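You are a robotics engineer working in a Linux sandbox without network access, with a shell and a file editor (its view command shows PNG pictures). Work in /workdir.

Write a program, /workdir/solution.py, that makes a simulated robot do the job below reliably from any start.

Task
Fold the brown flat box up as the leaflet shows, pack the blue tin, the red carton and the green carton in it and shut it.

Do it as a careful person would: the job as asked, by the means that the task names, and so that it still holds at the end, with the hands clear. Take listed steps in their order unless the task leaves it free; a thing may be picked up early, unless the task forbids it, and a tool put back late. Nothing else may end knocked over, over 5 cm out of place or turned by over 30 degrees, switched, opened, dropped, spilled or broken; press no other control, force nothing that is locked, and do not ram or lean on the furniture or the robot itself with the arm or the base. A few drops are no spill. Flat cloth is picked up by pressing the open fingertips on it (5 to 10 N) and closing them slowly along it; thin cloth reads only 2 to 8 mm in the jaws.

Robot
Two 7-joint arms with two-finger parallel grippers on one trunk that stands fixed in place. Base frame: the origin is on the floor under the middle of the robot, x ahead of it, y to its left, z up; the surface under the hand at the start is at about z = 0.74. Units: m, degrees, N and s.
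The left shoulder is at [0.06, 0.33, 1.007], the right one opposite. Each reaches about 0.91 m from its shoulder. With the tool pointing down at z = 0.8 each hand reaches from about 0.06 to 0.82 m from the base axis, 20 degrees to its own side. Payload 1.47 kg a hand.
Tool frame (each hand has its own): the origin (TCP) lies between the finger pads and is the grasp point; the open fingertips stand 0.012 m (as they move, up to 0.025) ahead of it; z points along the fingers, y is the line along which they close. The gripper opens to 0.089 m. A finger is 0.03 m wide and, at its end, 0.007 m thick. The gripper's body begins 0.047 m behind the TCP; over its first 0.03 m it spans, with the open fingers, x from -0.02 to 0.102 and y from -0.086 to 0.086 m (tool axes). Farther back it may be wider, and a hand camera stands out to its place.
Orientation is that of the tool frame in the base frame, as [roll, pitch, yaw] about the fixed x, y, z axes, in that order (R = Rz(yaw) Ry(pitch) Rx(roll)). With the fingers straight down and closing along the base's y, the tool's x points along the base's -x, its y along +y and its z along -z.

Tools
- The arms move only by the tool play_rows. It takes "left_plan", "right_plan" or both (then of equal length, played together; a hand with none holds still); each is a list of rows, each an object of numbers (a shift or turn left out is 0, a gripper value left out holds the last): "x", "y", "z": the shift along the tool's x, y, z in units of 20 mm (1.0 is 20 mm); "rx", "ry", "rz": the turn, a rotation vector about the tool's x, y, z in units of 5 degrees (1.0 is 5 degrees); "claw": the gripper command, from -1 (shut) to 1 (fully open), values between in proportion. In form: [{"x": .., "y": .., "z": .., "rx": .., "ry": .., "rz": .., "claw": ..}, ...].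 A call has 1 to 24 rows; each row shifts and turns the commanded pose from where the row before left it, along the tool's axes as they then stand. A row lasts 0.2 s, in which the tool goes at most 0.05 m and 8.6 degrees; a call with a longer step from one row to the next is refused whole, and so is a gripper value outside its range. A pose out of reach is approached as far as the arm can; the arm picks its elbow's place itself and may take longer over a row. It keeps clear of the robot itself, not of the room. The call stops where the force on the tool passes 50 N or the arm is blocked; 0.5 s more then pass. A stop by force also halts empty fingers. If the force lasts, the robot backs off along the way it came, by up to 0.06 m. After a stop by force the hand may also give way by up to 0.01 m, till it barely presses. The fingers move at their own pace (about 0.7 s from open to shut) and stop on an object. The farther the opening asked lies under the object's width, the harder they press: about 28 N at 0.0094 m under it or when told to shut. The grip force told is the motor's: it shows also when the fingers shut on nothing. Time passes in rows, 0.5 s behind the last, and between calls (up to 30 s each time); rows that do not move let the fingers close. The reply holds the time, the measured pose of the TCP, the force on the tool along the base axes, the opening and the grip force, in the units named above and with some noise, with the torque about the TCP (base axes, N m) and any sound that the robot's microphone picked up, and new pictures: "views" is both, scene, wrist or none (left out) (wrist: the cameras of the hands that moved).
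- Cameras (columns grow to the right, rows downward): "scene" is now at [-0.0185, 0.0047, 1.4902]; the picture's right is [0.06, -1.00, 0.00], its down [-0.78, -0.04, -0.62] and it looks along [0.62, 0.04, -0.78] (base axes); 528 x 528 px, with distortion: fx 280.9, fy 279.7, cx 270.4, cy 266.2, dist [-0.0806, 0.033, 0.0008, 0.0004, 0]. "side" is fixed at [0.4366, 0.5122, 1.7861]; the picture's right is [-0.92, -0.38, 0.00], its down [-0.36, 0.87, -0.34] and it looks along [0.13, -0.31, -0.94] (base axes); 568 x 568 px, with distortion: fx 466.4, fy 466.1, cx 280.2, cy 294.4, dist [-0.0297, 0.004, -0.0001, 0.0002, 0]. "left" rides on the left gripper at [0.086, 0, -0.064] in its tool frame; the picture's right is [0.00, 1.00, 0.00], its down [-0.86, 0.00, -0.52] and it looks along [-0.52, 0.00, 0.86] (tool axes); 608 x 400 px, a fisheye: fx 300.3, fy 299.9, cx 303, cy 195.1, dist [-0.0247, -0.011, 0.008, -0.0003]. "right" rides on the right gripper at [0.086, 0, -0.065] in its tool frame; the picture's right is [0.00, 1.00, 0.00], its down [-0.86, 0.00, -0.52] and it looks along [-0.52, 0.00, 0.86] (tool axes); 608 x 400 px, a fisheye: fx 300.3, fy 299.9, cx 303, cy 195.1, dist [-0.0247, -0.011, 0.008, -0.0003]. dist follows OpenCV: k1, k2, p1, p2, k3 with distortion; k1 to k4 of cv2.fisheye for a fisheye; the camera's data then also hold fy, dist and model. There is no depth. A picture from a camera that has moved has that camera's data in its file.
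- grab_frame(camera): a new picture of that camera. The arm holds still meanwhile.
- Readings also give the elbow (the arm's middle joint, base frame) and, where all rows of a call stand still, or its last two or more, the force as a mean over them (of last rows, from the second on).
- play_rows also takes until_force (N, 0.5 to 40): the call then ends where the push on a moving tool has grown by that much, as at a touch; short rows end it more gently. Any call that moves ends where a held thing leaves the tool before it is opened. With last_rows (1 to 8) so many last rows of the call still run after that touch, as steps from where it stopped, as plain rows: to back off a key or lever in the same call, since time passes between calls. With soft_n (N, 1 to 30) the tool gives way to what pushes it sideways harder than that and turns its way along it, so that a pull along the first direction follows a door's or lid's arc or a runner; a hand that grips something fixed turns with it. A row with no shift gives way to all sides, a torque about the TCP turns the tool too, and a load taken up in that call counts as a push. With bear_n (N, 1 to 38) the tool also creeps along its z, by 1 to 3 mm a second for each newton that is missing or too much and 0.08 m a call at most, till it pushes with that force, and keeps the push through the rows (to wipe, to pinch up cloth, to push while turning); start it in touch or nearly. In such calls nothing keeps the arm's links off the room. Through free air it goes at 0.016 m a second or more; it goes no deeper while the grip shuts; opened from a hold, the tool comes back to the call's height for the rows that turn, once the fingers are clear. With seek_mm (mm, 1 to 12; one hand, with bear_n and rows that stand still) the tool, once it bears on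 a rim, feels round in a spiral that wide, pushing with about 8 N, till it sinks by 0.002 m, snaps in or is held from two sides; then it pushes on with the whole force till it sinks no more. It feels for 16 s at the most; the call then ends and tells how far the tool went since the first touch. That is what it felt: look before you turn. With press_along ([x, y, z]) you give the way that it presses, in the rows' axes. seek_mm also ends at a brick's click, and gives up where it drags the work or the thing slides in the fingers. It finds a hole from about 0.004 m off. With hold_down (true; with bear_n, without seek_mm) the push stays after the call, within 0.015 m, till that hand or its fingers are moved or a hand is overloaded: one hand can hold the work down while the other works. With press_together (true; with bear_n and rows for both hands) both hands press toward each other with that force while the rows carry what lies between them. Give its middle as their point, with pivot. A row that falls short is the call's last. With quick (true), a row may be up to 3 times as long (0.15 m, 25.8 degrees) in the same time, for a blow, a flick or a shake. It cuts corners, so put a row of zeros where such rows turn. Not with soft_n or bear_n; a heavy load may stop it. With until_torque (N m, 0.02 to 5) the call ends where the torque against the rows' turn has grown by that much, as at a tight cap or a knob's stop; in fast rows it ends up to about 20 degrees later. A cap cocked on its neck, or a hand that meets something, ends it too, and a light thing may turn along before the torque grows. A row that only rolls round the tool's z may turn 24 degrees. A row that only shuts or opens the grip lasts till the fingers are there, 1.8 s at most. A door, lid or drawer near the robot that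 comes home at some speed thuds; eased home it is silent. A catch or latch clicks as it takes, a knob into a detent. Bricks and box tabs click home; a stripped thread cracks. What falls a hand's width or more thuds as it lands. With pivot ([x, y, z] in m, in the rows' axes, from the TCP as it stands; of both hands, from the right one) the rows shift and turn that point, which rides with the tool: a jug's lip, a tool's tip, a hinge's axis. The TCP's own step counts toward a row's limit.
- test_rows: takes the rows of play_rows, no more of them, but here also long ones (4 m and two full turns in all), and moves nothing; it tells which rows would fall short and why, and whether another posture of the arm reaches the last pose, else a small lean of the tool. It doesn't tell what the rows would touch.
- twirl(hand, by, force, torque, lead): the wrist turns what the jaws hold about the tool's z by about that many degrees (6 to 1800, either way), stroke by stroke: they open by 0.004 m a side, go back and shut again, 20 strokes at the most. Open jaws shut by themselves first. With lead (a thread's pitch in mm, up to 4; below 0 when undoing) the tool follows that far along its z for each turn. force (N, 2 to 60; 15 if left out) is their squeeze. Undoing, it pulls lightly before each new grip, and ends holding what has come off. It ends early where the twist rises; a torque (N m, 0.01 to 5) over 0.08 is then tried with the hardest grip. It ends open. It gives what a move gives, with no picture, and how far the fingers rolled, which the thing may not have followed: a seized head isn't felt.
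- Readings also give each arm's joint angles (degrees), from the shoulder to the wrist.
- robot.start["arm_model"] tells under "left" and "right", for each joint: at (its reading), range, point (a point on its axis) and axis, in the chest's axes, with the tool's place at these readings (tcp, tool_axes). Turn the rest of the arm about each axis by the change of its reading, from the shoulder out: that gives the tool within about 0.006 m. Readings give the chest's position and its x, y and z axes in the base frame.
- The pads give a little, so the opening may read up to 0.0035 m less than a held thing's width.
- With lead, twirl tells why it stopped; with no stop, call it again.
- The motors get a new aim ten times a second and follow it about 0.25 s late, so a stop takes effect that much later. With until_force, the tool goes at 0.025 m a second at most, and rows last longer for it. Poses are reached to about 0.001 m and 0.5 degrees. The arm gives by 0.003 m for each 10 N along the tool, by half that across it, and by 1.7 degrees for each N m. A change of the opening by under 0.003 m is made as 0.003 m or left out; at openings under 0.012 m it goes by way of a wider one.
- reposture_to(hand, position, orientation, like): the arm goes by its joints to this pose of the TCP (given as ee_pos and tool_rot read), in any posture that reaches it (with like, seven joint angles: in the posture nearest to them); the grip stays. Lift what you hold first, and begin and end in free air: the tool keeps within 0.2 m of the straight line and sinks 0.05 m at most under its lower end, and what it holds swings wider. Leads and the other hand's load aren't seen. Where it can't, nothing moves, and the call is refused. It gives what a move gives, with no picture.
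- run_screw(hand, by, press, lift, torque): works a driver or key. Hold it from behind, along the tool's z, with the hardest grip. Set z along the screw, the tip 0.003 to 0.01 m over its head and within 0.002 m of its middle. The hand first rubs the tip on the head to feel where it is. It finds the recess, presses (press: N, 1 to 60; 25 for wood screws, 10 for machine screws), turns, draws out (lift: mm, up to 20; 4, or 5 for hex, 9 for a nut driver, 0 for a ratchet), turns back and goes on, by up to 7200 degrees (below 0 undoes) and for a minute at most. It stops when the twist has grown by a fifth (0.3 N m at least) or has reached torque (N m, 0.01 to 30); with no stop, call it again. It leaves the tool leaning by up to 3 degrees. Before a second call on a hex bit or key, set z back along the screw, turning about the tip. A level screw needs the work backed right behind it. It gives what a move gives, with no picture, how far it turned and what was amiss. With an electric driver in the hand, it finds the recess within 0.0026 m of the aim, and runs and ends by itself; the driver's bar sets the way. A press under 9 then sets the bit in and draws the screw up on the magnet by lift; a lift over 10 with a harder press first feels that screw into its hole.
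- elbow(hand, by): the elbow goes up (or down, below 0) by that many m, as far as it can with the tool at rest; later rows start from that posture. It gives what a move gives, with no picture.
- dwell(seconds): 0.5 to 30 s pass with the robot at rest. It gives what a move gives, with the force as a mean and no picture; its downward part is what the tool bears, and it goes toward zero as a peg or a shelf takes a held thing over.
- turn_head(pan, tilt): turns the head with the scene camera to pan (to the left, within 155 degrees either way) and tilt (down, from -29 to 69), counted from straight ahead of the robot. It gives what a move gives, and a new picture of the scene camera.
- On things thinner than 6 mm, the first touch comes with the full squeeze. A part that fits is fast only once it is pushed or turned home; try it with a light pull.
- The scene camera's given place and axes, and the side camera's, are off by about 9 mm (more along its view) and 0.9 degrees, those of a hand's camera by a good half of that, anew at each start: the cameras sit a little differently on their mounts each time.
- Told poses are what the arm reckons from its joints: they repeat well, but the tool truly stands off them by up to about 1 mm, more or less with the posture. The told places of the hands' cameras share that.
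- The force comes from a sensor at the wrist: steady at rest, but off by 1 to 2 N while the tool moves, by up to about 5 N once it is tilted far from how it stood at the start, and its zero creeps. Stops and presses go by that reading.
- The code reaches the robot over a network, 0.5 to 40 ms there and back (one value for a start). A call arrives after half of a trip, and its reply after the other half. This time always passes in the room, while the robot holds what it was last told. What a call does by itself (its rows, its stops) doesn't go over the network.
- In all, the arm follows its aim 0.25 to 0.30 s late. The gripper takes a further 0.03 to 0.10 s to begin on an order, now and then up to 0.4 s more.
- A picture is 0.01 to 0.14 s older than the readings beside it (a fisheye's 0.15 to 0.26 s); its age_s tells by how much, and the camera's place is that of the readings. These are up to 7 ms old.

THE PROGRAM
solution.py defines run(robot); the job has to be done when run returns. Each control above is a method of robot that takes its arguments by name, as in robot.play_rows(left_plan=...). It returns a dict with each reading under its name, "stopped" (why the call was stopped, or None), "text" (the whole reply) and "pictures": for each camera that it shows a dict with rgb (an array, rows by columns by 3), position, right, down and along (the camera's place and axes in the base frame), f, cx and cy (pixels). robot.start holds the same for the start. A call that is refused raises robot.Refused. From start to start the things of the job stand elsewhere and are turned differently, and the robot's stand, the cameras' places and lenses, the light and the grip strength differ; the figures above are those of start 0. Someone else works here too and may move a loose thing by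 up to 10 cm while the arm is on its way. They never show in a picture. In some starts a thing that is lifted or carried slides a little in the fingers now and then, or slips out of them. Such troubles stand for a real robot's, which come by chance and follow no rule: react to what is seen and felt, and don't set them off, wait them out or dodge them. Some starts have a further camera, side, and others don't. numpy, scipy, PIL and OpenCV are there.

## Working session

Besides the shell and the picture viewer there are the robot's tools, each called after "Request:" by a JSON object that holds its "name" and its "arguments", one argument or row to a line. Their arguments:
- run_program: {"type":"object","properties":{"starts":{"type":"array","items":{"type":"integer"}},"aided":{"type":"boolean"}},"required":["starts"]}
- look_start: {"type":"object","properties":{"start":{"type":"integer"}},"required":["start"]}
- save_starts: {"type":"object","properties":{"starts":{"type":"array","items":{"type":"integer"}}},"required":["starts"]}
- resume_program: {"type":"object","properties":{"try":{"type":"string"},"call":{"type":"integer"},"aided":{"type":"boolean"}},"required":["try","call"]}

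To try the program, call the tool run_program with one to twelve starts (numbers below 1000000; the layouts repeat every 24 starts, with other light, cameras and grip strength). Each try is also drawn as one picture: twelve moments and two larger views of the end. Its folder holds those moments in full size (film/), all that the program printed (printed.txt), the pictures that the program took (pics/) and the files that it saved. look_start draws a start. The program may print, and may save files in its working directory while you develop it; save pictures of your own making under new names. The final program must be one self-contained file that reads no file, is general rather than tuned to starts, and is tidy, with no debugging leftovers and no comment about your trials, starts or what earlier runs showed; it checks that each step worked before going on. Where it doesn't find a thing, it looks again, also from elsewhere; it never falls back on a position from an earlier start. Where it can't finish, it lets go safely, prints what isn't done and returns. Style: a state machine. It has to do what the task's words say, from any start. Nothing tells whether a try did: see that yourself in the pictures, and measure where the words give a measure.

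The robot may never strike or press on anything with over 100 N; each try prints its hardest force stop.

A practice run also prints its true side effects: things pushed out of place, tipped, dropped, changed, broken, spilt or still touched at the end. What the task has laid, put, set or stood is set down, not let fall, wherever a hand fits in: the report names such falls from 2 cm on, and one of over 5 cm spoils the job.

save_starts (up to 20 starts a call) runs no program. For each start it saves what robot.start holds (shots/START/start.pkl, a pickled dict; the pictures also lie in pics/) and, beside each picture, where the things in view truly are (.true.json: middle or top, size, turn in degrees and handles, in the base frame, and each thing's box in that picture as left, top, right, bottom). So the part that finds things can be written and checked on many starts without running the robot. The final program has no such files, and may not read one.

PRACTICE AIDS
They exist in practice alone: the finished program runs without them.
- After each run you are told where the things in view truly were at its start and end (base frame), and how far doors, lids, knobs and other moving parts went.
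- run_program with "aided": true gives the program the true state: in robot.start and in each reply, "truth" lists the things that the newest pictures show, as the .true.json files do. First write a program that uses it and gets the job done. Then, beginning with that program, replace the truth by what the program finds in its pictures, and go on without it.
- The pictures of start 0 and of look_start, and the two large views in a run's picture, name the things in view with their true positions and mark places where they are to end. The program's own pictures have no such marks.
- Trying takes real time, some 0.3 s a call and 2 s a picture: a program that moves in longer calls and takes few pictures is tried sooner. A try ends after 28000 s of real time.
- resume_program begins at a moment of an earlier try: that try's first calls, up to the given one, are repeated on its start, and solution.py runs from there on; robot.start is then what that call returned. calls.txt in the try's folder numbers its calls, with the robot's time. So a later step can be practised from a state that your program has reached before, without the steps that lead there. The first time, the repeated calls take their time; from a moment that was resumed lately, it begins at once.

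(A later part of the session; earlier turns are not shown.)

```bash
cd /workdir; cat src/d_sight.py; cat dev/debug.py; cat B L
```

```text
# ------------------------------------------------------------------- sight

ROUGH = {"x": 30, "y": 30, "yaw": 5}      # how far the head camera may be wrong about the box


class View:
    """A picture, and the camera that took it."""

    def __init__(self, camera, picture):
        self.camera, self.lens = camera, picture
        self.pose = frame(np.column_stack([picture[axis] for axis in ("right", "down", "along")]),
                          1000 * np.array(picture["position"]))
        self.colour = cv2.GaussianBlur(picture["rgb"].astype(np.float32), (0, 0), 0.8)
        self.light = self.colour.mean(axis=2)
        self.warmth = (self.colour[..., 0] - self.colour[..., 2]) / (3 * self.light + 15)

    def project(self, points, mount):
        """The pixels of some points, with the camera shifted and turned on its mount."""
        pose = self.pose @ frame(Rotation.from_rotvec(np.radians(mount[3:])).as_matrix(), mount[:3])
        x, y, z = np.moveaxis(carry(np.linalg.inv(pose), points), -1, 0)
        lens, k = self.lens, self.lens["dist"]
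        if lens["model"] == "fisheye":
            radius = np.hypot(x, y) + 1e-9
            angle = np.minimum(np.arctan2(radius, z), 1.5)
            scale = angle * np.polyval([*k[3::-1], 1], angle ** 2) / radius
            u, v = x * scale, y * scale
        else:
            a, b = np.clip([x, y] / np.maximum(z, 1), -2, 2)
            square = a * a + b * b
            scale = np.polyval([k[4], k[1], k[0], 1], square)
            u = a * scale + 2 * k[2] * a * b + k[3] * (square + 2 * a * a)
            v = b * scale + 2 * k[3] * a * b + k[2] * (square + 2 * b * b)
        return np.stack([lens["cx"] + lens["f"] * u, lens["cy"] + lens["fy"] * v], axis=-1)


def sample(image, pixels):
    """An image's values at a grid of pixels; zero outside it."""
    return cv2.remap(image, pixels.astype(np.float32), None, cv2.INTER_LINEAR)


class Sight:
    """Finds the box in pictures by the edges of its card against things of a cooler colour."""

    def __init__(self):
        self.mounts = {camera: np.zeros(6) for camera in ("left", "right", "scene")}

    def silhouette(self, view, box):
        """The rim's points that are seen against the background, their pixels and normals."""
        layers = RIM + np.array([-1, 0, 1])[:, None, None] * Z * CARD / 2
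        pixels = view.project(folded(box, RIM_PANEL, np.r_[layers, [RIM + RIM_ALONG]]),
                              self.mounts[view.camera])
        covered = np.zeros(view.light.shape, np.uint8)
        for number in range(len(PANELS)):
            for outline in pixels[:3, RIM_PANEL == number]:
                cv2.fillPoly(covered, [np.int32(16 * outline)], 1, shift=4)
        along = pixels[3] - pixels[1]
        length = np.linalg.norm(along, axis=1, keepdims=True)
        size = np.array(covered.shape[::-1])
        found = []
        for side in (-1, 1):
            normal = side * along[:, ::-1] * (1, -1) / np.maximum(length, 1e-6)
            outer = np.argmax((pixels[:3] * normal).sum(axis=2), axis=0), np.arange(len(RIM))
            edge = pixels[outer]
            beside = sample(covered, edge[:, None] + normal[:, None] * np.c_[[2.5, 5, 8]])
            keep = ((length[:, 0] > 0.1) & ~beside.any(axis=1)
                    & (edge > 8).all(axis=1) & (edge < size - 8).all(axis=1))
            found.append((RIM_PANEL[keep], layers[outer][keep], edge[keep], normal[keep]))
        return [np.concatenate(column) for column in zip(*found)]

    def match(self, view, box, reach):
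        """The edges in the picture that lie within some pixels of the box's silhouette.

        Also gives the panels of all the silhouette's points that nothing black hides.
        """
        panels, points, pixels, normals = self.silhouette(view, box)
        offsets = np.arange(-reach - 3, reach + 3.1, 0.5)
        line = pixels[:, None] + normals[:, None] * offsets[:, None]
        if not len(line):
            return panels, points, pixels, normals, panels
        warmth, light = sample(view.warmth, line), sample(view.light, line)
        middle = offsets[4:-4]
        lit = np.minimum(light[:, :-8], light[:, 8:]) > 0.4 * np.percentile(light[:, 0], 60)
        drop = (warmth[:, 1:-7] - warmth[:, 7:-1]) * lit
        best = np.argmax((drop * np.exp(-0.5 * (middle / reach) ** 2))[:, 1:-1], axis=1) + 1
        before, peak, after = (drop[np.arange(len(best)), best + step] for step in (-1, 0, 1))
        offset = middle[best] + (before - after) / np.minimum(before - 2 * peak + after, -1e-6) / 4
        keep = (peak > 0.025) & (peak >= before) & (peak >= after) & (np.minimum(before, after) > 0)
        return (panels[keep], points[keep], (pixels + normals * offset[:, None])[keep],
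                normals[keep], panels[lit[:, len(middle) // 2]])

    def misses(self, view, box, matched):
        """By how many pixels the silhouette passes the edges that were matched to it."""
        panels, points, pixels, normals, _ = matched
        seen = view.project(folded(box, panels, points), self.mounts[view.camera])
        return ((seen - pixels) * normals).sum(axis=1)

    def solve(self, views, matches, box, guess, doubts, scale, cameras=()):
        """Adjusts the doubted figures of the box, and some cameras' mounts, to matched edges."""
        names = list(doubts)
        expected = np.r_[[guess[name] for name in names], np.zeros(6 * len(cameras))]
        spread = np.r_[list(doubts.values()), np.tile([6, 6, 6, 0.6, 0.6, 0.6], len(cameras))]

        def misses(values):
            box.update(zip(names, values))
            self.mounts.update(zip(cameras, values[len(names):].reshape(-1, 6)))
            return np.concatenate([self.misses(view, box, matched)
                                   for view, matched in zip(views, matches)])

        values = np.concatenate([[box[name] for name in names], *map(self.mounts.get, cameras)])
        start = misses(values)
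        slope = np.column_stack([misses(values + step) - start
                                 for step in 0.01 * np.diag(spread)]) / 0.01
        step, rest = np.zeros(len(values)), (expected - values) / spread
        for width in (4 * scale, 2 * scale, scale, scale):
            weighted = slope.T / (1 + ((start + slope @ step) / width) ** 2) / (1 + scale) ** 2
            stiffness = weighted @ slope + np.eye(len(values))
            step = np.linalg.solve(stiffness, rest - weighted @ start)
        misses(values + step * spread)

    def fit(self, views, guess, doubts, reaches=(24, 16, 10, 6, 4, 3)):
        """The box, near a guess, that suits the pictures best."""
        box = dict(guess)
        for reach in reaches:
            matches = [self.match(view, box, reach) for view in views]
            self.solve(views, matches, box, guess, doubts, reach / 5)
        return box

    def locate(self, views, guess, doubts):
        """As fit, but each doubted fold is first tried over its whole range."""
        def merit(box):
            hits, share = self.support(views, box, reach=6)
            return hits - 0.5 * (hits / share - hits) if hits else -np.inf

        box = self.fit(views, guess, {name: doubts[name] for name in ("x", "y", "yaw")})
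        for name in [name for name in doubts if name in PANELS]:
            angles = np.arange(0, min(guess[name] + 3 * doubts[name], 130), 5.0)
            box = max((dict(box, **{name: angle}) for angle in angles), key=merit)
        return self.fit(views, box, doubts, (16, 10, 6, 4, 3))

    def support(self, views, box, names=PANELS, reach=3):
        """How many points of these panels' silhouettes lie on edges, and what share that is."""
        numbers = [list(PANELS).index(name) for name in names]
        hits = total = 0
        for view in views:
            matched = self.match(view, box, reach)
            close = abs(self.misses(view, box, matched)) < 0.7 * reach
            hits += np.isin(matched[0][close], numbers).sum()
            total += np.isin(matched[4], numbers).sum()
        return hits, hits / max(total, 1)

    def calibrate(self, views, guess):
        """Finds how the cameras sit on their mounts, from several views of the flat blank."""
        cameras = sorted({view.camera for view in views})
        matches = [self.match(view, self.fit([view], guess, ROUGH, (36, 24, 16, 10, 6)), 5)
                   for view in views]
        box = dict(guess)
        for reach in (6, 4, 3):
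            self.solve(views, matches, box, guess, ROUGH, reach / 5, cameras)
            matches = [self.match(view, box, reach) for view in views]
        return box

    def from_above(self, view, image, height, middle, size, pitch):
        """An image laid out on a square of a level plane, and the places of its pixels."""
        steps = np.arange(-size / 2, size / 2, pitch)
        places = np.dstack(np.meshgrid(middle[0] + steps, middle[1] + steps, height, indexing="ij"))
        return sample(image, view.project(places, self.mounts[view.camera])), places

    def search(self, view, box, yaws, radius):
        """The box, looked for as far around as that: by its shape in warm colours, then by edges."""
        pitch, half = 6, 65
        middle = np.array([box["x"], box["y"]])
        warmth, places = self.from_above(view, cv2.blur(view.warmth, (3, 3)), TABLE, middle,
                                         2 * (radius + half * pitch), pitch)
        table = np.percentile(warmth[np.linalg.norm(places[..., :2] - (550, 100), axis=2) < 350], 25)
        card = np.float32((warmth > table + 0.022) & (warmth < table + 0.2))
        eye, found = view.pose[:3, 3], []
        for yaw in yaws:
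            rays = folded(dict(box, yaw=yaw), RIM_PANEL, RIM) - eye
            cast = (eye + rays * (TABLE - eye[2]) / rays[:, 2:])[:, :2] - middle
            shape = np.zeros((2 * half + 1,) * 2, np.float32)
            for number in range(len(PANELS)):
                outline = cast[RIM_PANEL == number, ::-1] / pitch + half
                cv2.fillPoly(shape, [np.int32(16 * outline)], 1, shift=4)
            ring = cv2.dilate(shape, np.ones((9, 9))) - shape
            scores = cv2.matchTemplate(card, shape / shape.sum() - ring / ring.sum(), cv2.TM_CCORR)
            _, score, _, (column, row) = cv2.minMaxLoc(scores)
            x, y, _ = places[row + half, column + half]
            found.append((score, dict(box, x=x, y=y, yaw=yaw)))
        found.sort(key=lambda candidate: -candidate[0])
        boxes = [self.fit([view], guess, ROUGH, (8, 5, 3)) for _, guess in found[:10]]
        return max(boxes, key=lambda box: self.support([view], box)[0])

    def find_goods(self, view, name, near, radius):
        """The middle and the heading of one of the goods, by its colour and its size, or None."""
        (length, width, height), _ = GOODS[name]
        red, green, blue = np.moveaxis(np.log(view.colour + 4), -1, 0)
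        tint = {"red carton": red - np.maximum(green, blue) - 0.2,
                "green carton": green - np.maximum(red, blue),
                "blue tin": blue - red + 0.25}[name]
        pitch = radius / 200
        layers = [self.from_above(view, tint, TABLE + 4 + z, near, 2 * radius, pitch)
                  for z in (0, height)]
        lettering = np.ones((int(4 / pitch) * 2 + 1,) * 2)
        solid = np.minimum(*[cv2.morphologyEx(layer, cv2.MORPH_CLOSE, lettering)
                             for layer, _ in layers])
        places, found = np.float32(layers[0][1][..., :2]), []
        for least in np.arange(0.04, 0.8, 0.025):
            for outline in cv2.findContours(np.uint8(solid > least), cv2.RETR_LIST,
                                            cv2.CHAIN_APPROX_SIMPLE)[0]:
                points = places[outline[:, 0, 1], outline[:, 0, 0]]
                middle, sides, angle = cv2.minAreaRect(points)
                misfit = np.array([max(sides) / length, min(sides) / width,
                                   cv2.contourArea(points, True) / (np.prod(sides) + 1)]) - 1
                if abs(misfit).max() < 0.22:
                    found.append((1 / (0.05 + np.linalg.norm(misfit)), np.array(middle),
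                                  angle + 90 * (sides[0] < sides[1])))
        if not found:
            return None
        merits, middles, angles = map(np.array, zip(*found))
        alike = np.linalg.norm(middles[:, None] - middles, axis=2) < 10
        weights = alike[np.argmax(alike @ merits)] * merits ** 2
        return weights @ middles / weights.sum(), heading(level(2 * angles)[:2] @ weights) / 2


# ---- development only
import time, sys, pickle, zlib, base64, traceback, builtins
np.set_printoptions(precision=1, suppress=True, linewidth=220)
_T0=time.time(); _LOG=None
def log(*a):
    global _LOG
    _LOG=_LOG or open('log.txt','w'); _LOG.write(' '.join(str(x) for x in a)+'\n'); _LOG.flush()
def print(*a):
    if not a[0].startswith('Not done'): log('!!',*a); builtins.print(*a)
NAMES={'left side':'near side','right side':'far side','left front ear':'near front ear','right front ear':'far front ear','left back ear':'near back ear','right back ear':'far back ear','front wall':'front wall','wall top':'wall top','inner wall':'inner wall','back wall':'back wall','lid':'lid','left lid wing':'near wing','right lid wing':'far wing','lid flap':'flap'}
SHORT=dict(zip(NAMES.values(),'NS FS NFE FFE NBE FBE FW WT IW BW LID NW FWG FL'.split()))
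class D: T={}; ang={}; shown={}; n=0; job=None; box=None; looks=[]; last=np.zeros(3); step=''
def true_box():
    T=D.T; P=[];Q=[]
    for k,p in (('left side',(-101.5,0)),('right side',(101.5,0)),('front wall',(0,-81.6)),('back wall',(0,81.6))):
        if 'brown flat box '+k in T: P.append(p); Q.append(np.array(T['brown flat box '+k]['pivot'][:2])*1000)
    b=T['brown flat box']; P.append((0,0)); Q.append(np.array(b['centre'][:2])*1000)
    P=np.array(P,float);Q=np.array(Q); p=P-P.mean(0); q=Q-Q.mean(0)
    yaw=np.degrees(np.arctan2((p[:,0]*q[:,1]-p[:,1]*q[:,0]).sum(),(p*q).sum())) if len(P)>2 else b['yaw']
    x,y=Q.mean(0)-turn(Z,yaw)[:2,:2]@P.mean(0); return dict(x=x,y=y,yaw=yaw)
def note_truth(r):
    if 'truth' not in r: return ''
    D.T={t['name']:t for t in r['truth']}; out=''
    if 'brown flat box' in D.T: D.box=true_box()
    for k,v in NAMES.items():
        if 'brown flat box '+k in D.T: D.ang[v]=D.T['brown flat box '+k]['now']
    if D.box and 'brown flat box lid' in D.T and 'brown flat box back wall' not in D.T:
        p,c=(carry(np.linalg.inv(standing(D.box)),1000*np.array(D.T['brown flat box lid'][k])) for k in('pivot','centre'))
        D.ang['back wall']=heading((c-p)[1:])-D.ang['lid']
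    for v,a in D.ang.items():
        if abs(a-D.shown.get(v,0))>1.4: D.shown[v]=a; out+=f" {SHORT[v]}={a:.0f}"
    if 'brown flat box' in D.T and D.job.box:
        d=np.linalg.inv(standing(D.job.box))@standing(D.box); e=np.r_[d[:2,3],heading(d[:,0])]; b=D.T['brown flat box']
        if abs(e-D.last).max()>1.2: D.last=e; out+=f" box{e}"
        out+=(f" tilt{b['tilt']}" if b['tilt'] else '')
    return out
_call=Body.call
def _logged(self,name,**a):
    r=_call(self,name,**a); D.n+=1
    open('joints.txt','a').write(f"{D.n} {' '.join(str(q) for h in('left','right') for q in [*self.reading[h+'_joint angles'],self.reading[h+'_grip_width']])}\n")
    f=sys._getframe(1); names=[]
    while f: names.append(f.f_code.co_name); f=f.f_back
    names=[n for n in names if n not in('play','call','_logged','_step','run','<lambda>','_look','<listcomp>')]
    s=f"{D.n} {names[0][:6]}/{names[1][:8]} t{self.reading['time']:.0f}"
    if name=='grab_frame': s+=' pic '+a['camera']
    else:
        I=np.linalg.inv(standing(D.job.box)) if D.job.box else shift(0,0,-740)
        for h in (self.left,self.right):
            F=I[:3,:3]@h.force
            if h.side+'_plan' in a or np.linalg.norm(F)>2.5 and not h.pressing or name=='dwell' and a['seconds']>1:
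                s+=f" {h.side[0].upper() if h.side+'_plan' in a else h.side[0]}{carry(I@h.pose,(0,0,tip_ahead(h.opening)))} F{F}"+(f" w{h.opening:.1f}" if h.opening>.8 else '')
                q=np.array(h.read('joint angles'))
                if abs(q[[0,2,4,6]]).max()>168 or q[3]>174 or q[3]<50: s+=f" q{q.round().astype(int)}"
    extra=[l for l in r['text'].split('\n') if l and not l.startswith(('stops so far','time','left_','right_','chest','head ','stopped','left joints','right joints')) and name not in('grab_frame','turn_head')]
    log(' '.join(s.split()).replace('[ ','['),('TOUCH' if 'as was asked' in r['stopped'] else 'STOP '+r['stopped']) if r.get('stopped') else '',extra or '','|'+note_truth(r))
    return r
Body.call=_logged
def keep(**k):
    k['views']=[(v.camera,dict(v.lens,rgb=cv2.imencode('.png',v.lens['rgb'])[1])) for v in k['views']]
    D.looks.append(dict(k,n=D.n,step=D.step,mounts=dict(D.job.sight.mounts),true=dict(D.ang,**(D.box or {})),T=D.T)); pickle.dump(D.looks,open('looks.pkl','wb'))
_locate=Sight.locate
def _loc(self,views,guess,doubts):
    box=_locate(self,views,guess,doubts); keep(views=views,guess=dict(guess),doubts=doubts,box=dict(box)); true=dict(D.ang,**(D.box or {})); h,sh=self.support(views,box)
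    log(f'LOOK {len(D.looks)-1} {h}/{sh:.2f}',*[f"{SHORT.get(k,k)} {guess[k]:.0f}>{box[k]:.1f}"+(f"({box[k]-true[k]:+.1f})" if k in true else '') for k in doubts]); return box
Sight.locate=_loc
_cal=Sight.calibrate
def _c(self,views,guess):
    box=_cal(self,views,guess); keep(views=views,guess=guess,box=dict(box),doubts=None)
    log('CAL',*[f"{k} {box[k]:.1f}"+(f"({box[k]-D.box[k]:+.1f})" if D.box else '') for k in ROUGH],[round(float(self.support([v],box)[1]),2) for v in views]); return box
Sight.calibrate=_c
_fg=Sight.find_goods
def _f(self,view,name,near,radius):
    g=_fg(self,view,name,near,radius); t=D.T.get(name)
    if D.job.room: keep(views=[view],name=name,near=near,radius=radius,doubts=None)
    log('GOODS',name,g and np.r_[g[0],g[1]],g and t and np.r_[g[0]-1000*np.array(t['centre'][:2]),wrap(2*(g[1]-t['yaw']))/2]); return g
Sight.find_goods=_f
_site=Room.site
def _s(self,box,needs): p=_site(self,box,needs); log('SITE',p,'brink',self.brink); return p
Room.site=_s
RESUME=None; UNTIL=99; SAVED={}
_ji=Job.__init__
def _j(self,robot):
    D.job=self
    if RESUME:
        st=pickle.loads(zlib.decompress(base64.b64decode(RESUME))); robot.start={**st['reading'],**robot.start}
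    _ji(self,robot)
    if RESUME:
        self.box,self.sight.mounts,self.source,D.n,D.ang,D.box=st['box'],st['mounts'],st['source'],st['n'],st['ang'],st['tbox']; D.shown=dict(D.ang)
        self.room=Room.__new__(Room); self.room.__dict__.update(st['room']); D.first=st['i']
        for h,(aim,p) in zip(self.body.hands,st['hands']): h.aim,h.pressing=aim,p
    note_truth(robot.start)
Job.__init__=_j
class Enough(BaseException): pass
def _wrap(i,name,action):
    def _step(job,*a):
        if i<getattr(D,'first',0): return
        D.first=0
        if i>UNTIL: raise Enough
        D.step=name; log(f'== {i} {name} call {D.n} try {job.attempt} real {time.time()-_T0:.0f}')
        if job.room and not job.attempt:
            SAVED[i]=dict(i=i,n=D.n,box=dict(job.box),mounts=dict(job.sight.mounts),source=job.source,room=dict(job.room.__dict__,clearance=np.uint8(np.minimum(job.room.clearance,255)),goods=dict(job.room.goods)),hands=[(h.aim,h.pressing) for h in job.body.hands],ang=dict(D.ang),tbox=D.box,reading={k:v for k,v in job.body.reading.items() if k not in('pictures','truth')})
            open('states.pkl','wb').write(zlib.compress(pickle.dumps(SAVED)))
        action(job,*a)
    return _step
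STEPS=[(s[0],_wrap(i,s[0],s[1]),*s[2:]) for i,s in enumerate(STEPS)]
_run=run
def run(robot):
    try: _run(robot)
    except Enough: pass
    except Exception: log('!! CRASH',traceback.format_exc())
    log('END',{SHORT[k]:round(v) for k,v in D.ang.items()},'real',round(time.time()-_T0))
#!/usr/bin/env python3
"""./B final | ./B [until=N] [tries=N] [from=RUN:STEP] [x=extra.py]"""
import sys,glob,pickle,zlib,base64,os,subprocess
os.chdir('/workdir'); s=''.join(open(f).read() for f in sorted(glob.glob('src/?_*.py')))
o=dict(a.split('=') for a in sys.argv[1:] if '=' in a)
if 'final' not in sys.argv:
    s+=open('dev/debug.py').read()+f"UNTIL={o.get('until',99)}\nTRIES={o.get('tries','TRIES')}\n"
    if 'from' in o:
        r,i=o['from'].split(':'); st=pickle.loads(zlib.decompress(open(f'runs/{r}/states.pkl','rb').read()))[int(i)]
        s+=f"RESUME={base64.b64encode(zlib.compress(pickle.dumps(st)))!r}\n"; print('resume',r,'call',st['n'])
    if 'x' in o: s+=open(o['x']).read()
open('solution.py','w').write(s); subprocess.run('python3 -c "import solution"; date',shell=True)
#!/bin/bash
# show the logs of the newest run (all its starts); args: run prefix (or -), grep pattern
N=$1; if [ -z "$N" ] || [ "$N" = - ]; then N=$(ls /workdir/runs | tail -1 | cut -d_ -f1); fi
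for D in /workdir/runs/${N}*; do [ -d $D ] || continue; echo "## $D"; F=$(find $D -name log.txt); [ -n "$F" ] && grep -E "${2:-.}" $F | cut -c1-250; done
```

```bash
cd /workdir; ./L 040_start16 | awk '/== 8 /{f=1} f' | cut -c1-220
```

```text
== 8 raise the front wall call 92 try 0 real 506
93 move/travel t200 R[-0. -206.8 12.6] F[0.3 0.2 0.1]   |
94 move/pry t202 R[-0.2 -205.8 0.6] F[-1.7 -1.5 5.6]   |
95 move/pry t204 R[0.7 -198. 0.6] F[0.8 -4. 4.8]   |
96 move/pry t205 R[0.7 -198. 0.7] F[-2. -9.4 6. ]   |
97 move/pry t209 R[-0.9 -167.7 66. ] F[-0.1 0. 0. ]   | FW=4
98 move/pry t211 R[-0.9 -206.7 65.6] F[0. 0.1 0. ]   |
!! Trouble in 'raise the front wall': the panel's edge slipped off the finger
99 move/let_go t212 R[-0.3 -207.1 125.7] F[0. 0. -0.2]   |
100 move/let_go t213 R[-0.7 -207. 169.9] F[0.1 -0. -0.3]   |
101 move/let_go t214 L[-3.8 83.9 45.7] F[0.1 0.4 0.2]   | box[ 3.3  1.2 -0.6]
102 togeth/stand_ba t217 L[-107.6 136.4 368.1] F[0. 0. 0.3] w88.9 R[-151.3 -552.3 367.6] F[-0.1 -0.1 0.1] w88.9   |
103 stand_/find_aga t218   |
104 stand_/find_aga t219   |
105 wait/views t220   |
106 views/find_aga t220 pic scene   |
107 togeth/survey t224 L[8.2 170. 211.7] F[-0.1 0.1 -0.1] w88.9 R[-30.3 -127.3 212.8] F[0.1 -0.2 0. ] w88.9   | box[ 0.7 -0.3  0. ]
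108 wait/views t225   |
109 views/survey t225 pic left   |
110 views/survey t225 pic right   |
111 togeth/survey t230 L[64.9 106.1 191.4] F[-0.2 0.1 0. ] w88.9 R[-137. -114.2 196.2] F[0.2 0.1 -0.1] w88.9   |
112 togeth/survey t232 L[64.9 106.1 191.4] F[-0.1 0. -0.2] w88.9 R[-159.7 -111.5 193.1] F[0.2 0.1 -0.1] w88.9   |
113 wait/views t233   |
114 views/survey t233 pic left   |
115 views/survey t233 pic right   |
116 togeth/stand_ba t238 L[-112.2 133.3 366.8] F[-0.2 0.1 0.1] w88.9 R[-151.1 -478.8 339.7] F[0. 0.3 0. ] w88.9   |
117 togeth/stand_ba t240 L[-112.2 133.2 366.8] F[-0.2 0.2 -0.2] w88.9 R[-150.1 -555.2 370.1] F[0.1 0.1 -0.2] w88.9   |
118 stand_/find_aga t240   |
119 stand_/find_aga t243   |
LOOK 4 407/0.65 x 449>449.3(-0.1) y 218>217.8(+0.1) yaw 3>3.2(+0.1) FW 0>2.5(-1.3)
== 8 raise the front wall call 119 try 1 real 615
120 move/travel t247 L[1.4 54.7 15. ] F[0.2 0.3 -0.2]   |
121 feel/hold t248 L[0.4 54.1 8.1] F[0. 0.3 1.3] TOUCH  |
122 press/hold t250 L[0.6 54.1 6. ] F[-1.4 0.8 24. ]   |
123 move/travel t254 R[-0.2 -207. 12.8] F[0.2 0.1 -0.1]   |
124 move/pry t256 R[-0.3 -205.9 0.7] F[-2.2 -1.2 4.3]   |
125 move/pry t258 R[0.4 -197.2 0.4] F[-0.4 -3.6 3.3]   |
126 move/pry t259 R[0.4 -197.1 0.5] F[-3.3 -10.8 7.1]   |
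127 move/pry t264 R[0.4 -169.8 64.7] F[0.6 -4.1 0.9]   | FW=34 WT=10 IW=9
128 move/pry t266 R[-0.5 -205.9 65.2] F[0. 0.2 -0.2]   | FW=10 WT=-0 IW=0
129 move/travel t267 R[-1. -205.3 15.8] F[0. 0.1 -0.2]   |
130 move/push_up t268 R[0.3 -205.1 6.4] F[0.1 0.3 -0.1]   |
131 move/push_up t272 R[-0.5 -97.5 82. ] F[-0.4 -1.8 1. ]   | FS=74 NFE=88 FFE=88 FW=87 WT=7 IW=6
132 move/raise_fr t274 R[-0.7 -190. 90. ] F[-0.1 0.4 -0.3]   | NFE=83 FFE=79 FW=40 WT=1 IW=1
133 move/travel t276 R[-0.5 -167.9 151.9] F[-0.1 0.2 -0.3] w50.0   |
134 wait/views t277   |
135 views/look t277 pic right   |
LOOK 5 62/0.54 x 449>450.1(+0.5) y 219>217.5(-0.1) yaw 3>3.3(+0.2) FW 40>41.3(+1.0) IW 0>0.5(-0.7)
== 9 bend the inner wall call 135 try 0 real 721
136 move/travel t280 R[-30.7 -166.9 79.1] F[0.1 0.3 -0.4] w50.0   |
137 move/bend_inn t282 R[-30.3 -137.1 52.4] F[-0.2 0.2 -0.4] w50.0   |
138 move/grip t283 R[-30.8 -136.1 50.2] F[1.3 1.6 -0.3] w2.8   |
139 move/bend_inn t286 R[-30.2 -126.3 23.4] F[-0.1 -2.5 3.6] w3.2   | FW=4 WT=10 IW=106
140 wait/bend_inn t291 l[0.5 54.3 6. ] F[-1.8 1.6 26.4] r[-30.1 -126.3 23.3] F[0.2 -2.1 3.2] w3.2   |
141 move/bend_inn t293 R[-30.2 -112.9 59.3] F[1.3 -1.4 -0.4] w2.8   | FW=46 WT=2 IW=61
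142 move/grip t294 R[-30.5 -112. 59.3] F[-0.2 -0.1 -0.2] w30.1   | FW=35
143 move/bend_inn t295 R[-30.5 -99.2 101.4] F[0.1 0.2 0.2] w30.1   | FW=27
== 10 roll the front wall over call 143 try 0 real 780
144 move/travel t298 R[54.8 -124.6 72.1] F[0.1 0.3 -0.4] w87.5   |
145 move/roll_ove t300 R[54.5 -101.4 57.8] F[0.2 0.3 -0.5] w87.5   |
146 move/roll_ove t302 R[56.4 -62.8 66.2] F[-0.4 -6. 1.2] w88.9   | NFE=87 FFE=87 FW=82
147 move/roll_ove t304 R[56.3 -66.1 53.8] F[0.3 -3.9 1. ] w61.6   | NFE=89 FFE=90 FW=88 WT=1 IW=59
148 move/coax t306 R[56.1 -64.4 44.9] F[0.2 -0.2 6.2] w61.9   | FFE=92 WT=3 IW=74
149 move/coax t307 R[56.4 -66.2 43.5] F[-2.4 -5.1 8.3] w52.5   | NS=77 FS=76 FFE=90 IW=83
150 move/coax t309 R[56.3 -63. 40.1] F[0.5 -0.9 1.5] w48.3 STOP stopped in row 3 (right hand): the held thing left the tool; the commanded pose is now the measured one  | NS=79 FS=79 NFE=91 FW=91 WT=6 IW=88
151 move/coax t310 R[56.7 -65.2 34.9] F[-0.5 1. 10. ] w49.7   | IW=96
152 move/coax t311 R[56.8 -64.6 33.8] F[0.1 2.5 10.3] w43.0   | NFE=90 IW=102
153 move/coax t312 R[57. -65.3 34.9] F[-3. 0.7 17.5] w35.7   | NS=82 FS=82 NFE=91 WT=12 IW=105
154 move/coax t313 R[57. -66.6 33.2] F[-3.2 0.1 18. ] w33.3   | NFE=90 IW=110
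155 move/coax t315 R[57.1 -69. 31.5] F[-4.1 -0.8 20.6] w28.0   | NS=84 FS=84 WT=23 IW=113
156 move/coax t317 R[57.2 -70.8 28.4] F[-3.3 -0.7 17.1] w24.1   | WT=27 IW=118
157 releas/roll_ove t318 L[-4.1 53.2 30.6] F[-0. -0.1 0. ] r[57.1 -73.2 24.3] F[-2.2 -2.9 13. ] w19.2   | NS=87 FS=87 WT=35 IW=122
158 move/coax t319 R[57.3 -73.7 23.1] F[0.5 0.7 8.9] w17.8   | WT=37
159 move/coax t320 R[57.2 -76.8 20.2] F[0.3 -1.9 6.3] w11.5   | WT=50
160 move/coax t322 R[56.8 -76.6 20.5] F[-0.4 1. 1.7] w18.9   | WT=43 IW=119 box[-0.4 -2.8 -0.2]
161 move/coax t323 R[57.3 -79.3 10.1] F[0. -1.3 5.3] w19.2   | IW=122 box[-0.  -5.9 -0.2]
162 move/coax t324 R[56.7 -79.3 7.9] F[1.1 0. 2. ] w9.1   | WT=57 box[-1.4 -1.2  0.1]
163 move/coax t325 R[55. -77.8 7.8] F[-0.1 -0.2 3.5] w14.7   | WT=51 box[-2.8 -2.1 -0. ]
164 move/travel t329 L[-55.1 -75.6 65.8] F[0. 0.1 0.2] r[55. -77.9 7.6] F[-0.1 0. 3.4] w14.3   |
165 move/latch t330 L[-55.3 -75.5 55.5] F[-0.1 -0.2 0.2] r[55. -77.9 7.6] F[-0.2 0. 3.3] w14.3   |
166 press/latch t332 L[-55.5 -75.6 52.2] F[-0.9 1. 2.1] STOP stopped in row 4 (right hand): the held thing left the tool; the commanded pose is now the measured one  | WT=57 IW=116
!! Trouble in 'roll the front wall over': stopped in row 4 (right hand): the held thing left the tool; the commanded pose is now the measured one
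167 move/let_go t333 L[-55.3 -49.1 105.4] F[0.2 -0.6 0. ]   |
168 move/let_go t334 L[-55. -49.1 170.3] F[0.1 0.1 0.2]   |
169 move/grip t335 R[55.2 -78. 7.6] F[-0. 0.9 0.8] w30.4   | FW=89 WT=44 IW=109 box[-2.5 -9.7 -0.2]
170 move/let_go t336 R[55.3 -78.4 68. ] F[0. 0.2 -0.7] w31.1   | WT=42 box[ -1.4 -12.4   0.3] tilt9
171 move/let_go t338 R[55.1 -79.1 168.4] F[0.1 0.2 -1.2] w31.5   | box[ -1.5 -13.8   0.2] tilt10
172 togeth/stand_ba t341 L[-111.4 134.1 367.1] F[-0.1 -0.1 0.2] w88.9 R[-153. -554.5 367.2] F[0.2 -0. -0.3] w88.9  ['heard: thud'] | NS=79 NFE=83 IW=72 box[ -9.2 -50.4  -2.5]
173 stand_/find_aga t342   |
174 stand_/find_aga t344   |
175 wait/views t345   |
176 views/find_aga t345 pic scene   |
177 togeth/survey t349 L[0.9 170.7 212.8] F[-0.3 -0.2 -0.1] w88.9 R[-21.1 -131.2 213.4] F[0.1 -0. -0.3] w88.9   | FFE=79 FW=51 WT=29 box[ 3.4 -1.2  0.6]
178 wait/views t350   |
179 views/survey t350 pic left   |
180 views/survey t350 pic right   |
181 togeth/survey t356 L[60.9 110.9 192.6] F[-0.2 0. -0.2] w88.9 R[-128.8 -122.5 195.6] F[0.1 -0.1 -0.3] w88.9   | FS=79
182 togeth/survey t358 L[60.9 110.9 192.5] F[-0.2 0.1 0. ] w88.9 R[-151.7 -120.5 192.3] F[0. 0. 0.] w88.9   |
183 wait/views t359   |
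184 views/survey t359 pic left   |
185 views/survey t359 pic right   |
186 togeth/stand_ba t364 L[-109.3 177.5 367.3] F[-0.1 -0.1 -0.1] w88.9 R[-119.2 -446.4 338.8] F[0.2 -0.1 -0.5] w88.9   |
187 togeth/stand_ba t366 L[-109.7 177.5 367.4] F[-0.3 -0.1 -0.1] w88.9 R[-112.7 -513.4 369.5] F[0. 0.5 0. ] w88.9   |
188 stand_/find_aga t367   |
189 stand_/find_aga t368   |
LOOK 6 432/0.60 x 440>444.3(+0.5) y 168>166.7(+0.1) yaw 0>1.2(+0.4) FW 90>45.2(-5.4) IW 122>44.2(-28.3)
== 10 roll the front wall over call 189 try 1 real 998
190 move/travel t373 L[-1.2 52.1 15.1] F[-0.4 0.2 0. ]   | box[-0.5 -0.1 -0.4]
191 feel/hold t375 L[-0.8 52.1 8.1] F[0. 0.2 1.1] TOUCH  |
192 press/hold t376 L[-0.7 52.2 6.1] F[-3.2 1.6 26.2]   |
193 press/hold t377 L[-0.7 52.2 6.2] F[-1.1 1.6 25.4]   |
194 move/travel t381 R[55.9 -126.7 71.1] F[-0.1 0.1 -0.5] w88.9   |
195 move/roll_ove t382 R[55.2 -103.6 58.2] F[0.2 -0. -0.5] w88.9   |
196 move/roll_ove t384 R[56.7 -63.5 65.3] F[0. -4.9 -0.2] w88.9   | FS=77 NFE=88 FFE=93 FW=81 WT=25 IW=67
197 move/roll_ove t387 R[56.4 -68. 53.1] F[1.5 -3.1 -0.8] w61.6   | FW=84 WT=24 IW=65
198 move/coax t388 R[56.3 -66.7 40.6] F[1.5 0.2 2.4] w61.6   | NFE=86 FFE=87 FW=74 WT=27 IW=69
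199 move/coax t389 R[56.4 -68.6 39.1] F[-0.5 -4.1 3. ] w53.6   | NFE=87 FW=77 WT=14 IW=85
200 move/coax t390 R[55.9 -68.2 29.9] F[1.3 0.8 2.2] w47.9 STOP stopped in row 3 (right hand): the held thing left the tool; the commanded pose is now the measured one  | NS=85 FS=85 FW=80 WT=31 IW=86
201 move/coax t391 R[55.8 -68.3 28.5] F[0.6 -0. 2.7] w47.9   | NFE=88 IW=88
202 move/coax t392 R[55.5 -69.2 26.7] F[-0. -1.4 3.1] w36.4   | NS=87 FS=87 FFE=89 FW=84 WT=29 IW=100
203 move/coax t393 R[54.9 -70.5 22.4] F[0.2 0.6 2.4] w34.3 STOP stopped in row 4 (right hand): the held thing left the tool; the commanded pose is now the measured one  | FW=86 WT=39
204 move/coax t394 R[54.3 -71. 20.4] F[0. 1. 2.2] w34.3   | IW=103
205 move/coax t395 R[54.4 -71.5 19.5] F[-1.7 -0.2 -0.1] w24.8   | FW=88 IW=113
206 move/coax t396 R[55.3 -73.2 17.1] F[0.5 2.1 1.2] w24.1 STOP stopped in row 3 (right hand): the held thing left the tool; the commanded pose is now the measured one  | WT=44
207 move/coax t397 R[55. -74.8 16.6] F[-0.2 1.8 2.1] w24.1   | IW=115
208 move/coax t398 R[54.9 -75. 15.4] F[0.7 3.1 -0.1] w16.4   | FW=90 IW=122
209 releas/roll_ove t399 L[-6.8 51.3 29.8] F[-0.1 -0.1 -0.1]   | box[ 0.  -1.5 -0.1]
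210 move/coax t400 R[56.2 -76.9 16.9] F[-0. -0.2 -0.4] w16.8   |
211 move/coax t402 R[55.3 -76.9 17.3] F[0. 0. -0.8] w9.1   | NFE=90 WT=58 box[-0.1  1.7 -0.4]
212 move/coax t403 R[55.5 -76.8 17.6] F[0.1 0.7 0.7] w18.9   | WT=48 IW=115 box[-0.2 -2.7 -0.5]
213 move/coax t404 R[55.8 -78.7 9.6] F[1. 0.3 2.6] w18.9   | IW=118 box[-0.2 -4.9 -0.5]
214 move/coax t405 R[54.8 -78.6 8. ] F[0.1 0.2 0. ] w9.1   | WT=57 IW=122 box[-1.5 -0.3  0.3]
215 move/coax t406 R[54.7 -78.3 8.4] F[-0.3 0.2 1.4] w14.7   | WT=51 box[-1.6 -2.9  0.1]
216 move/travel t410 L[-54.2 -75.4 65.7] F[-0.2 0.4 -0.3]   | IW=121
217 move/latch t411 L[-54.3 -75.4 56.7] F[0.1 -0.2 0.5]   |
218 press/latch t413 L[-54.3 -75.9 51.3] F[-4.2 3.8 26.1]   | WT=62 IW=111 tilt1
219 press/latch t414 L[-54.2 -75.3 50.3] F[-3.1 2.4 27.1]   | WT=71 IW=103
220 press/latch t415 L[-54.1 -75.1 50.3] F[-1.5 1.1 27.7]   |
221 move/coax t417 R[55.1 -80.3 8.2] F[1.3 -4. -0.1] w9.5   | NS=88 FS=88 IW=110
222 move/coax t419 R[54.8 -80.2 8.2] F[0.1 -0. -0.2] w14.3  ['heard: click, click'] | WT=82 IW=97
223 releas/latch t420 L[-60.7 -72.8 69.1] F[-0.3 -0.2 0.1]   | box[-3.  -3.1  0.4]
== 11 slide the tray call 223 try 0 real 1162
224 move/travel t422 L[0.7 200.8 130.2] F[-0.5 0. -0.1]   |
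225 move/grip t423 R[55.1 -80.3 8. ] F[0. 0.1 -0.1] w24.5   |
226 move/travel t425 R[-0.1 -81. 11.5] F[0.3 0.1 -0.3] w24.5   |
227 move/grip t426 R[-0.1 -81.1 11.5] F[0.3 -0. -0.1] w9.1   | IW=99
SITE {'x': 444.0, 'y': 170.0, 'yaw': 0.0} brink 288.0
228 move/slide t428 R[-1.8 -77.6 11.6] F[0. 0. -0.2] w9.1   | box[-3.1  0.7 -0.4]
== 12 raise the back wall call 228 try 0 real 1184
229 move/travel t431 L[41. 200.4 162.9] F[-0.3 -0.2 0. ] w59.8   | box[-2.8 -2.8  0.6]
230 wait/views t432   |
231 views/look t432 pic left   |
LOOK 7 122/0.62 x 444>441.7(+0.5) y 170>166.8(-0.4) yaw 0>0.8(+0.2) LID 0>0.3(+0.3) BW 0>-0.0(-0.1)
232 move/travel t435 L[0.4 346.1 11.1] F[-0.3 -0.5 -0.3]   | box[-0.9  0.3 -0.2]
233 move/pry t437 L[2.3 344.9 -0.1] F[-1.2 -2.4 6.5]   |
234 move/pry t439 L[1.2 336.5 0.1] F[0.3 3.6 2.5]   |
235 move/pry t440 L[1.3 336.5 0.1] F[-0.6 4.1 3. ] r[1.7 -78.8 11.3] F[-0.1 -2.6 0. ] w9.1   |
236 move/pry t444 L[0.7 250. 182.9] F[-0.4 1.2 -0.2]   | BW=28 LID=27 FL=2 tilt1
237 move/pry t446 L[1.2 346. 181.5] F[-0.5 -0.3 0.3]   | BW=5 FL=1
238 move/travel t449 L[41. 200.3 196.3] F[-0.5 0.3 0. ] w59.8   | LID=6
239 wait/views t450   |
240 views/look t450 pic left   |
LOOK 8 124/0.53 x 442>442.2(+1.0) y 166>167.9(+0.7) yaw 1>0.7(+0.1) LID 10>0.6(-5.1) BW 12>8.3(+3.7)
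241 move/travel t454 L[0.9 337.1 9.9] F[-0.4 0.3 2.6] STOP stopped in row 16 (left hand): the force on the tool passed its limit at 50 N (the readings are from after the stop); the commanded pose is now the measured one 
!! Trouble in 'raise the back wall': stopped in row 16 (left hand): the force on the tool passed its limit at 50 N (the readings are from after the stop); the commanded pose is now the measured one
242 move/let_go t456 L[1.6 375.9 55.4] F[-0.2 -0.2 0. ]   |
243 move/let_go t458 L[0.8 375.2 169.6] F[-0.1 -0.2 -0.2]   |
244 move/grip t458 R[1.1 -78.6 11.4] F[-0. -0.1 -0.2] w25.2   | WT=80 box[-1.  -0.9 -0.1]
245 move/let_go t460 R[0.9 -78.8 71.9] F[0.1 -0. -0.3] w25.2   |
246 move/let_go t461 R[0.8 -79.4 169.6] F[0.1 -0.2 -0.4] w25.2   |
247 togeth/stand_ba t465 L[-110.6 177.4 367.6] F[-0.3 0.1 -0.1] w88.9 R[-118.8 -510.9 368. ] F[0.2 -0. -0.3] w88.9   |
248 stand_/find_aga t466   |
249 stand_/find_aga t468   |
250 wait/views t470   |
251 views/find_aga t470 pic scene   |
252 togeth/survey t472 L[2.8 171.2 211.9] F[-0.2 0. 0.3] w88.9 R[-21.2 -128.9 212.8] F[0.3 0.5 -0.2] w88.9   | box[ 2.3  5.  -0.5]
253 wait/views t473   |
254 views/survey t473 pic left   |
255 views/survey t473 pic right   |
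256 togeth/survey t479 L[61.7 109.5 191.8] F[-0.5 0.1 0. ] w88.9 R[-129.1 -119.5 196. ] F[0.1 -0. -0.1] w88.9   |
257 togeth/survey t480 L[61.8 109.5 191.7] F[-0.2 0.1 -0.1] w88.9 R[-151.3 -117.1 192.4] F[0.3 -0.2 -0.2] w88.9   |
258 wait/views t481   |
259 views/survey t481 pic left   |
260 views/survey t481 pic right   |
261 togeth/stand_ba t487 L[-105.6 185.6 367.5] F[-0.4 -0.1 0.1] w88.9 R[-124.4 -438.7 338.9] F[0. 0. -0.3] w88.9   |
262 togeth/stand_ba t488 L[-105.7 185.6 367.5] F[-0.4 -0.1 0.1] w88.9 R[-119.1 -505.2 369.1] F[0.1 0.3 -0.6] w88.9   |
263 stand_/find_aga t489   |
264 stand_/find_aga t491   |
LOOK 9 371/0.57 x 439>441.6(+0.4) y 162>165.8(-1.4) yaw 1>0.8(+0.0) BW 8>3.9(-0.8) LID 1>7.5(+1.5)
== 12 raise the back wall call 264 try 1 real 1366
265 move/grip t494 R[-118.8 -509.3 354.7] F[-0.2 0.1 0. ] w23.4   | box[-0.4  1.4 -0. ]
266 move/travel t497 R[1.8 -78.8 11.3] F[0.2 0.1 -0.3] w23.4   |
267 move/grip t498 R[2.3 -78.8 11.7] F[0.4 0.1 0.1] w9.1   | IW=101 box[-0.4 -0.6 -0.1]
268 move/travel t501 L[41.1 199.8 164.3] F[-0.5 -0.1 0.3] w59.8   |
269 wait/views t502   |
270 views/look t502 pic left   |
LOOK 10 120/0.62 x 442>441.7(+0.9) y 166>164.6(-0.5) yaw 1>0.7(+0.1) LID 8>6.6(+0.6) BW 4>4.7(-0.6)
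271 move/travel t506 L[0.7 336.8 10. ] F[-0.7 -0.9 2. ] STOP stopped in row 16 (left hand): the force on the tool passed its limit at 50 N (the readings are from after the stop); the commanded pose is now the measured on
!! Trouble in 'raise the back wall': stopped in row 16 (left hand): the force on the tool passed its limit at 50 N (the readings are from after the stop); the commanded pose is now the measured one
272 move/let_go t508 L[1.7 375.7 55.7] F[0.1 -0.2 -0.1]   |
273 move/let_go t509 L[0.2 375.4 170.1] F[0.1 -0. 0.1]   |
274 move/grip t510 R[2.2 -77.6 11.7] F[0.1 -0.1 -0.2] w25.2   | WT=78
275 move/let_go t511 R[2.5 -77.2 71.6] F[-0.1 -0.1 -0.2] w25.2   |
276 move/let_go t513 R[1.7 -77.8 169.3] F[0.1 -0.2 -0.4] w25.2   |
277 togeth/stand_ba t516 L[-110.2 182.1 367.1] F[-0.1 -0.1 0.1] w88.6 R[-117.7 -507.5 367.2] F[0.1 -0. -0.2] w88.9   |
278 stand_/find_aga t517   |
279 stand_/find_aga t519   |
280 wait/views t520   |
281 views/find_aga t520 pic scene   |
282 togeth/survey t524 L[2.6 169.7 211.4] F[-0.3 -0.3 0.1] w88.6 R[-21.5 -131.1 212.6] F[0. 0.1 -0.1] w88.9   | box[ 2.4  4.3 -0.4]
283 wait/views t525   |
284 views/survey t525 pic left   |
285 views/survey t525 pic right   |
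286 togeth/survey t530 L[61.3 108.5 191.2] F[-0.5 -0.1 0.1] w88.6 R[-129.7 -121. 195.3] F[-0.4 -0.2 0.1] w88.9   |
287 togeth/survey t532 L[61.4 108.5 191.2] F[-0.2 0. 0. ] w88.6 R[-151.8 -118.1 192.1] F[-0. -0.2 -0.2] w88.9   |
288 wait/views t534   |
289 views/survey t534 pic left   |
290 views/survey t534 pic right   |
291 togeth/stand_ba t539 L[-105.5 187.3 366.8] F[-0.3 -0.1 0. ] w88.6 R[-123.7 -437.6 338.6] F[-0.1 0. -0.2] w88.9   |
292 togeth/stand_ba t541 L[-105.5 187.4 366.8] F[-0.1 0.1 0. ] w88.6 R[-118. -503.4 369.7] F[0. 0.4 0.2] w88.9   |
293 stand_/find_aga t542   |
294 stand_/find_aga t543   |
LOOK 11 387/0.56 x 439>440.9(+0.1) y 160>164.0(-0.7) yaw 1>0.8(+0.4) BW 5>4.1(-0.7) LID 7>7.5(+1.4)
== 12 raise the back wall call 294 try 2 real 1487
295 move/grip t546 R[-118.4 -507.1 355.1] F[-0.1 -0.2 -0.1] w23.4   | box[-0.1  0.7 -0.4]
296 move/travel t550 R[0.5 -78.2 11.8] F[0.1 -0. -0.2] w23.4   |
297 move/grip t552 R[-0.4 -78.6 11.2] F[0.1 -0.2 0. ] w9.1   | IW=103
298 move/travel t555 L[40.3 200.9 163.9] F[-0. -0.3 0.3] w59.5   |
299 wait/views t556   |
300 views/look t556 pic left   |
LOOK 12 109/0.54 x 441>440.6(+1.0) y 164>163.1(-0.8) yaw 1>1.2(+0.1) LID 8>6.3(+0.2) BW 4>5.2(+0.8)
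301 move/travel t560 L[-0.1 337.6 9.8] F[-5.6 -3.8 18.4]   |
302 move/sweep_ba t565 L[1.3 109. 144.8] F[-0.3 1. -0.1]   | BW=38 LID=64 FL=-1
303 move/sweep_ba t567 L[1. 102. 70.1] F[-0.2 0.7 1.9]   | BW=25 LID=101
304 move/sweep_ba t568 L[1. 99.8 40.5] F[-2.6 2.1 9.3]   | FBE=90 BW=15 LID=128
305 wait/sweep_ba t571 l[1.3 99.9 40.2] F[-2. 2.1 8.4] r[-0.5 -77.9 11.1] F[0.7 -1.7 0. ] w9.1   |
306 move/raise_ba t574 L[0.9 315.3 115.1] F[-0.3 -0.2 -0.1]   | FBE=88 BW=14
307 move/travel t578 L[40.5 200.5 294. ] F[-0.2 -0.2 0.2] w59.8   |
308 wait/views t579   |
309 views/look t579 pic left   |
LOOK 13 92/0.34 x 441>440.2(+0.6) y 163>164.5(+0.7) yaw 1>1.2(+0.1) LID 10>30.5(-97.9) BW 40>48.3(+34.9)
!! Trouble in 'raise the back wall': the box is not seen where it was
310 move/let_go t580 L[40.3 200.7 293.9] F[-0.4 -0.2 0.1] w59.8   |
311 move/let_go t581 L[40.3 200.7 293.9] F[-0.3 -0.3 0.1] w59.8   |
312 move/grip t582 R[-0.6 -77.5 11.1] F[-0.1 0. -0.3] w25.2   | WT=76
313 move/let_go t583 R[-1. -77.8 70.7] F[0.1 -0.2 -0.2] w25.2   |
314 move/let_go t584 R[0.3 -78. 170.3] F[0. 0. -0.2] w25.2   | LID=68
END {'NS': 89, 'FS': 89, 'NFE': 90, 'FFE': 90, 'NBE': 91, 'FBE': 88, 'FW': 90, 'WT': 76, 'IW': 103, 'BW': 14, 'LID': 68, 'NW': 0, 'FWG': 0, 'FL': -1} real 1618
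```

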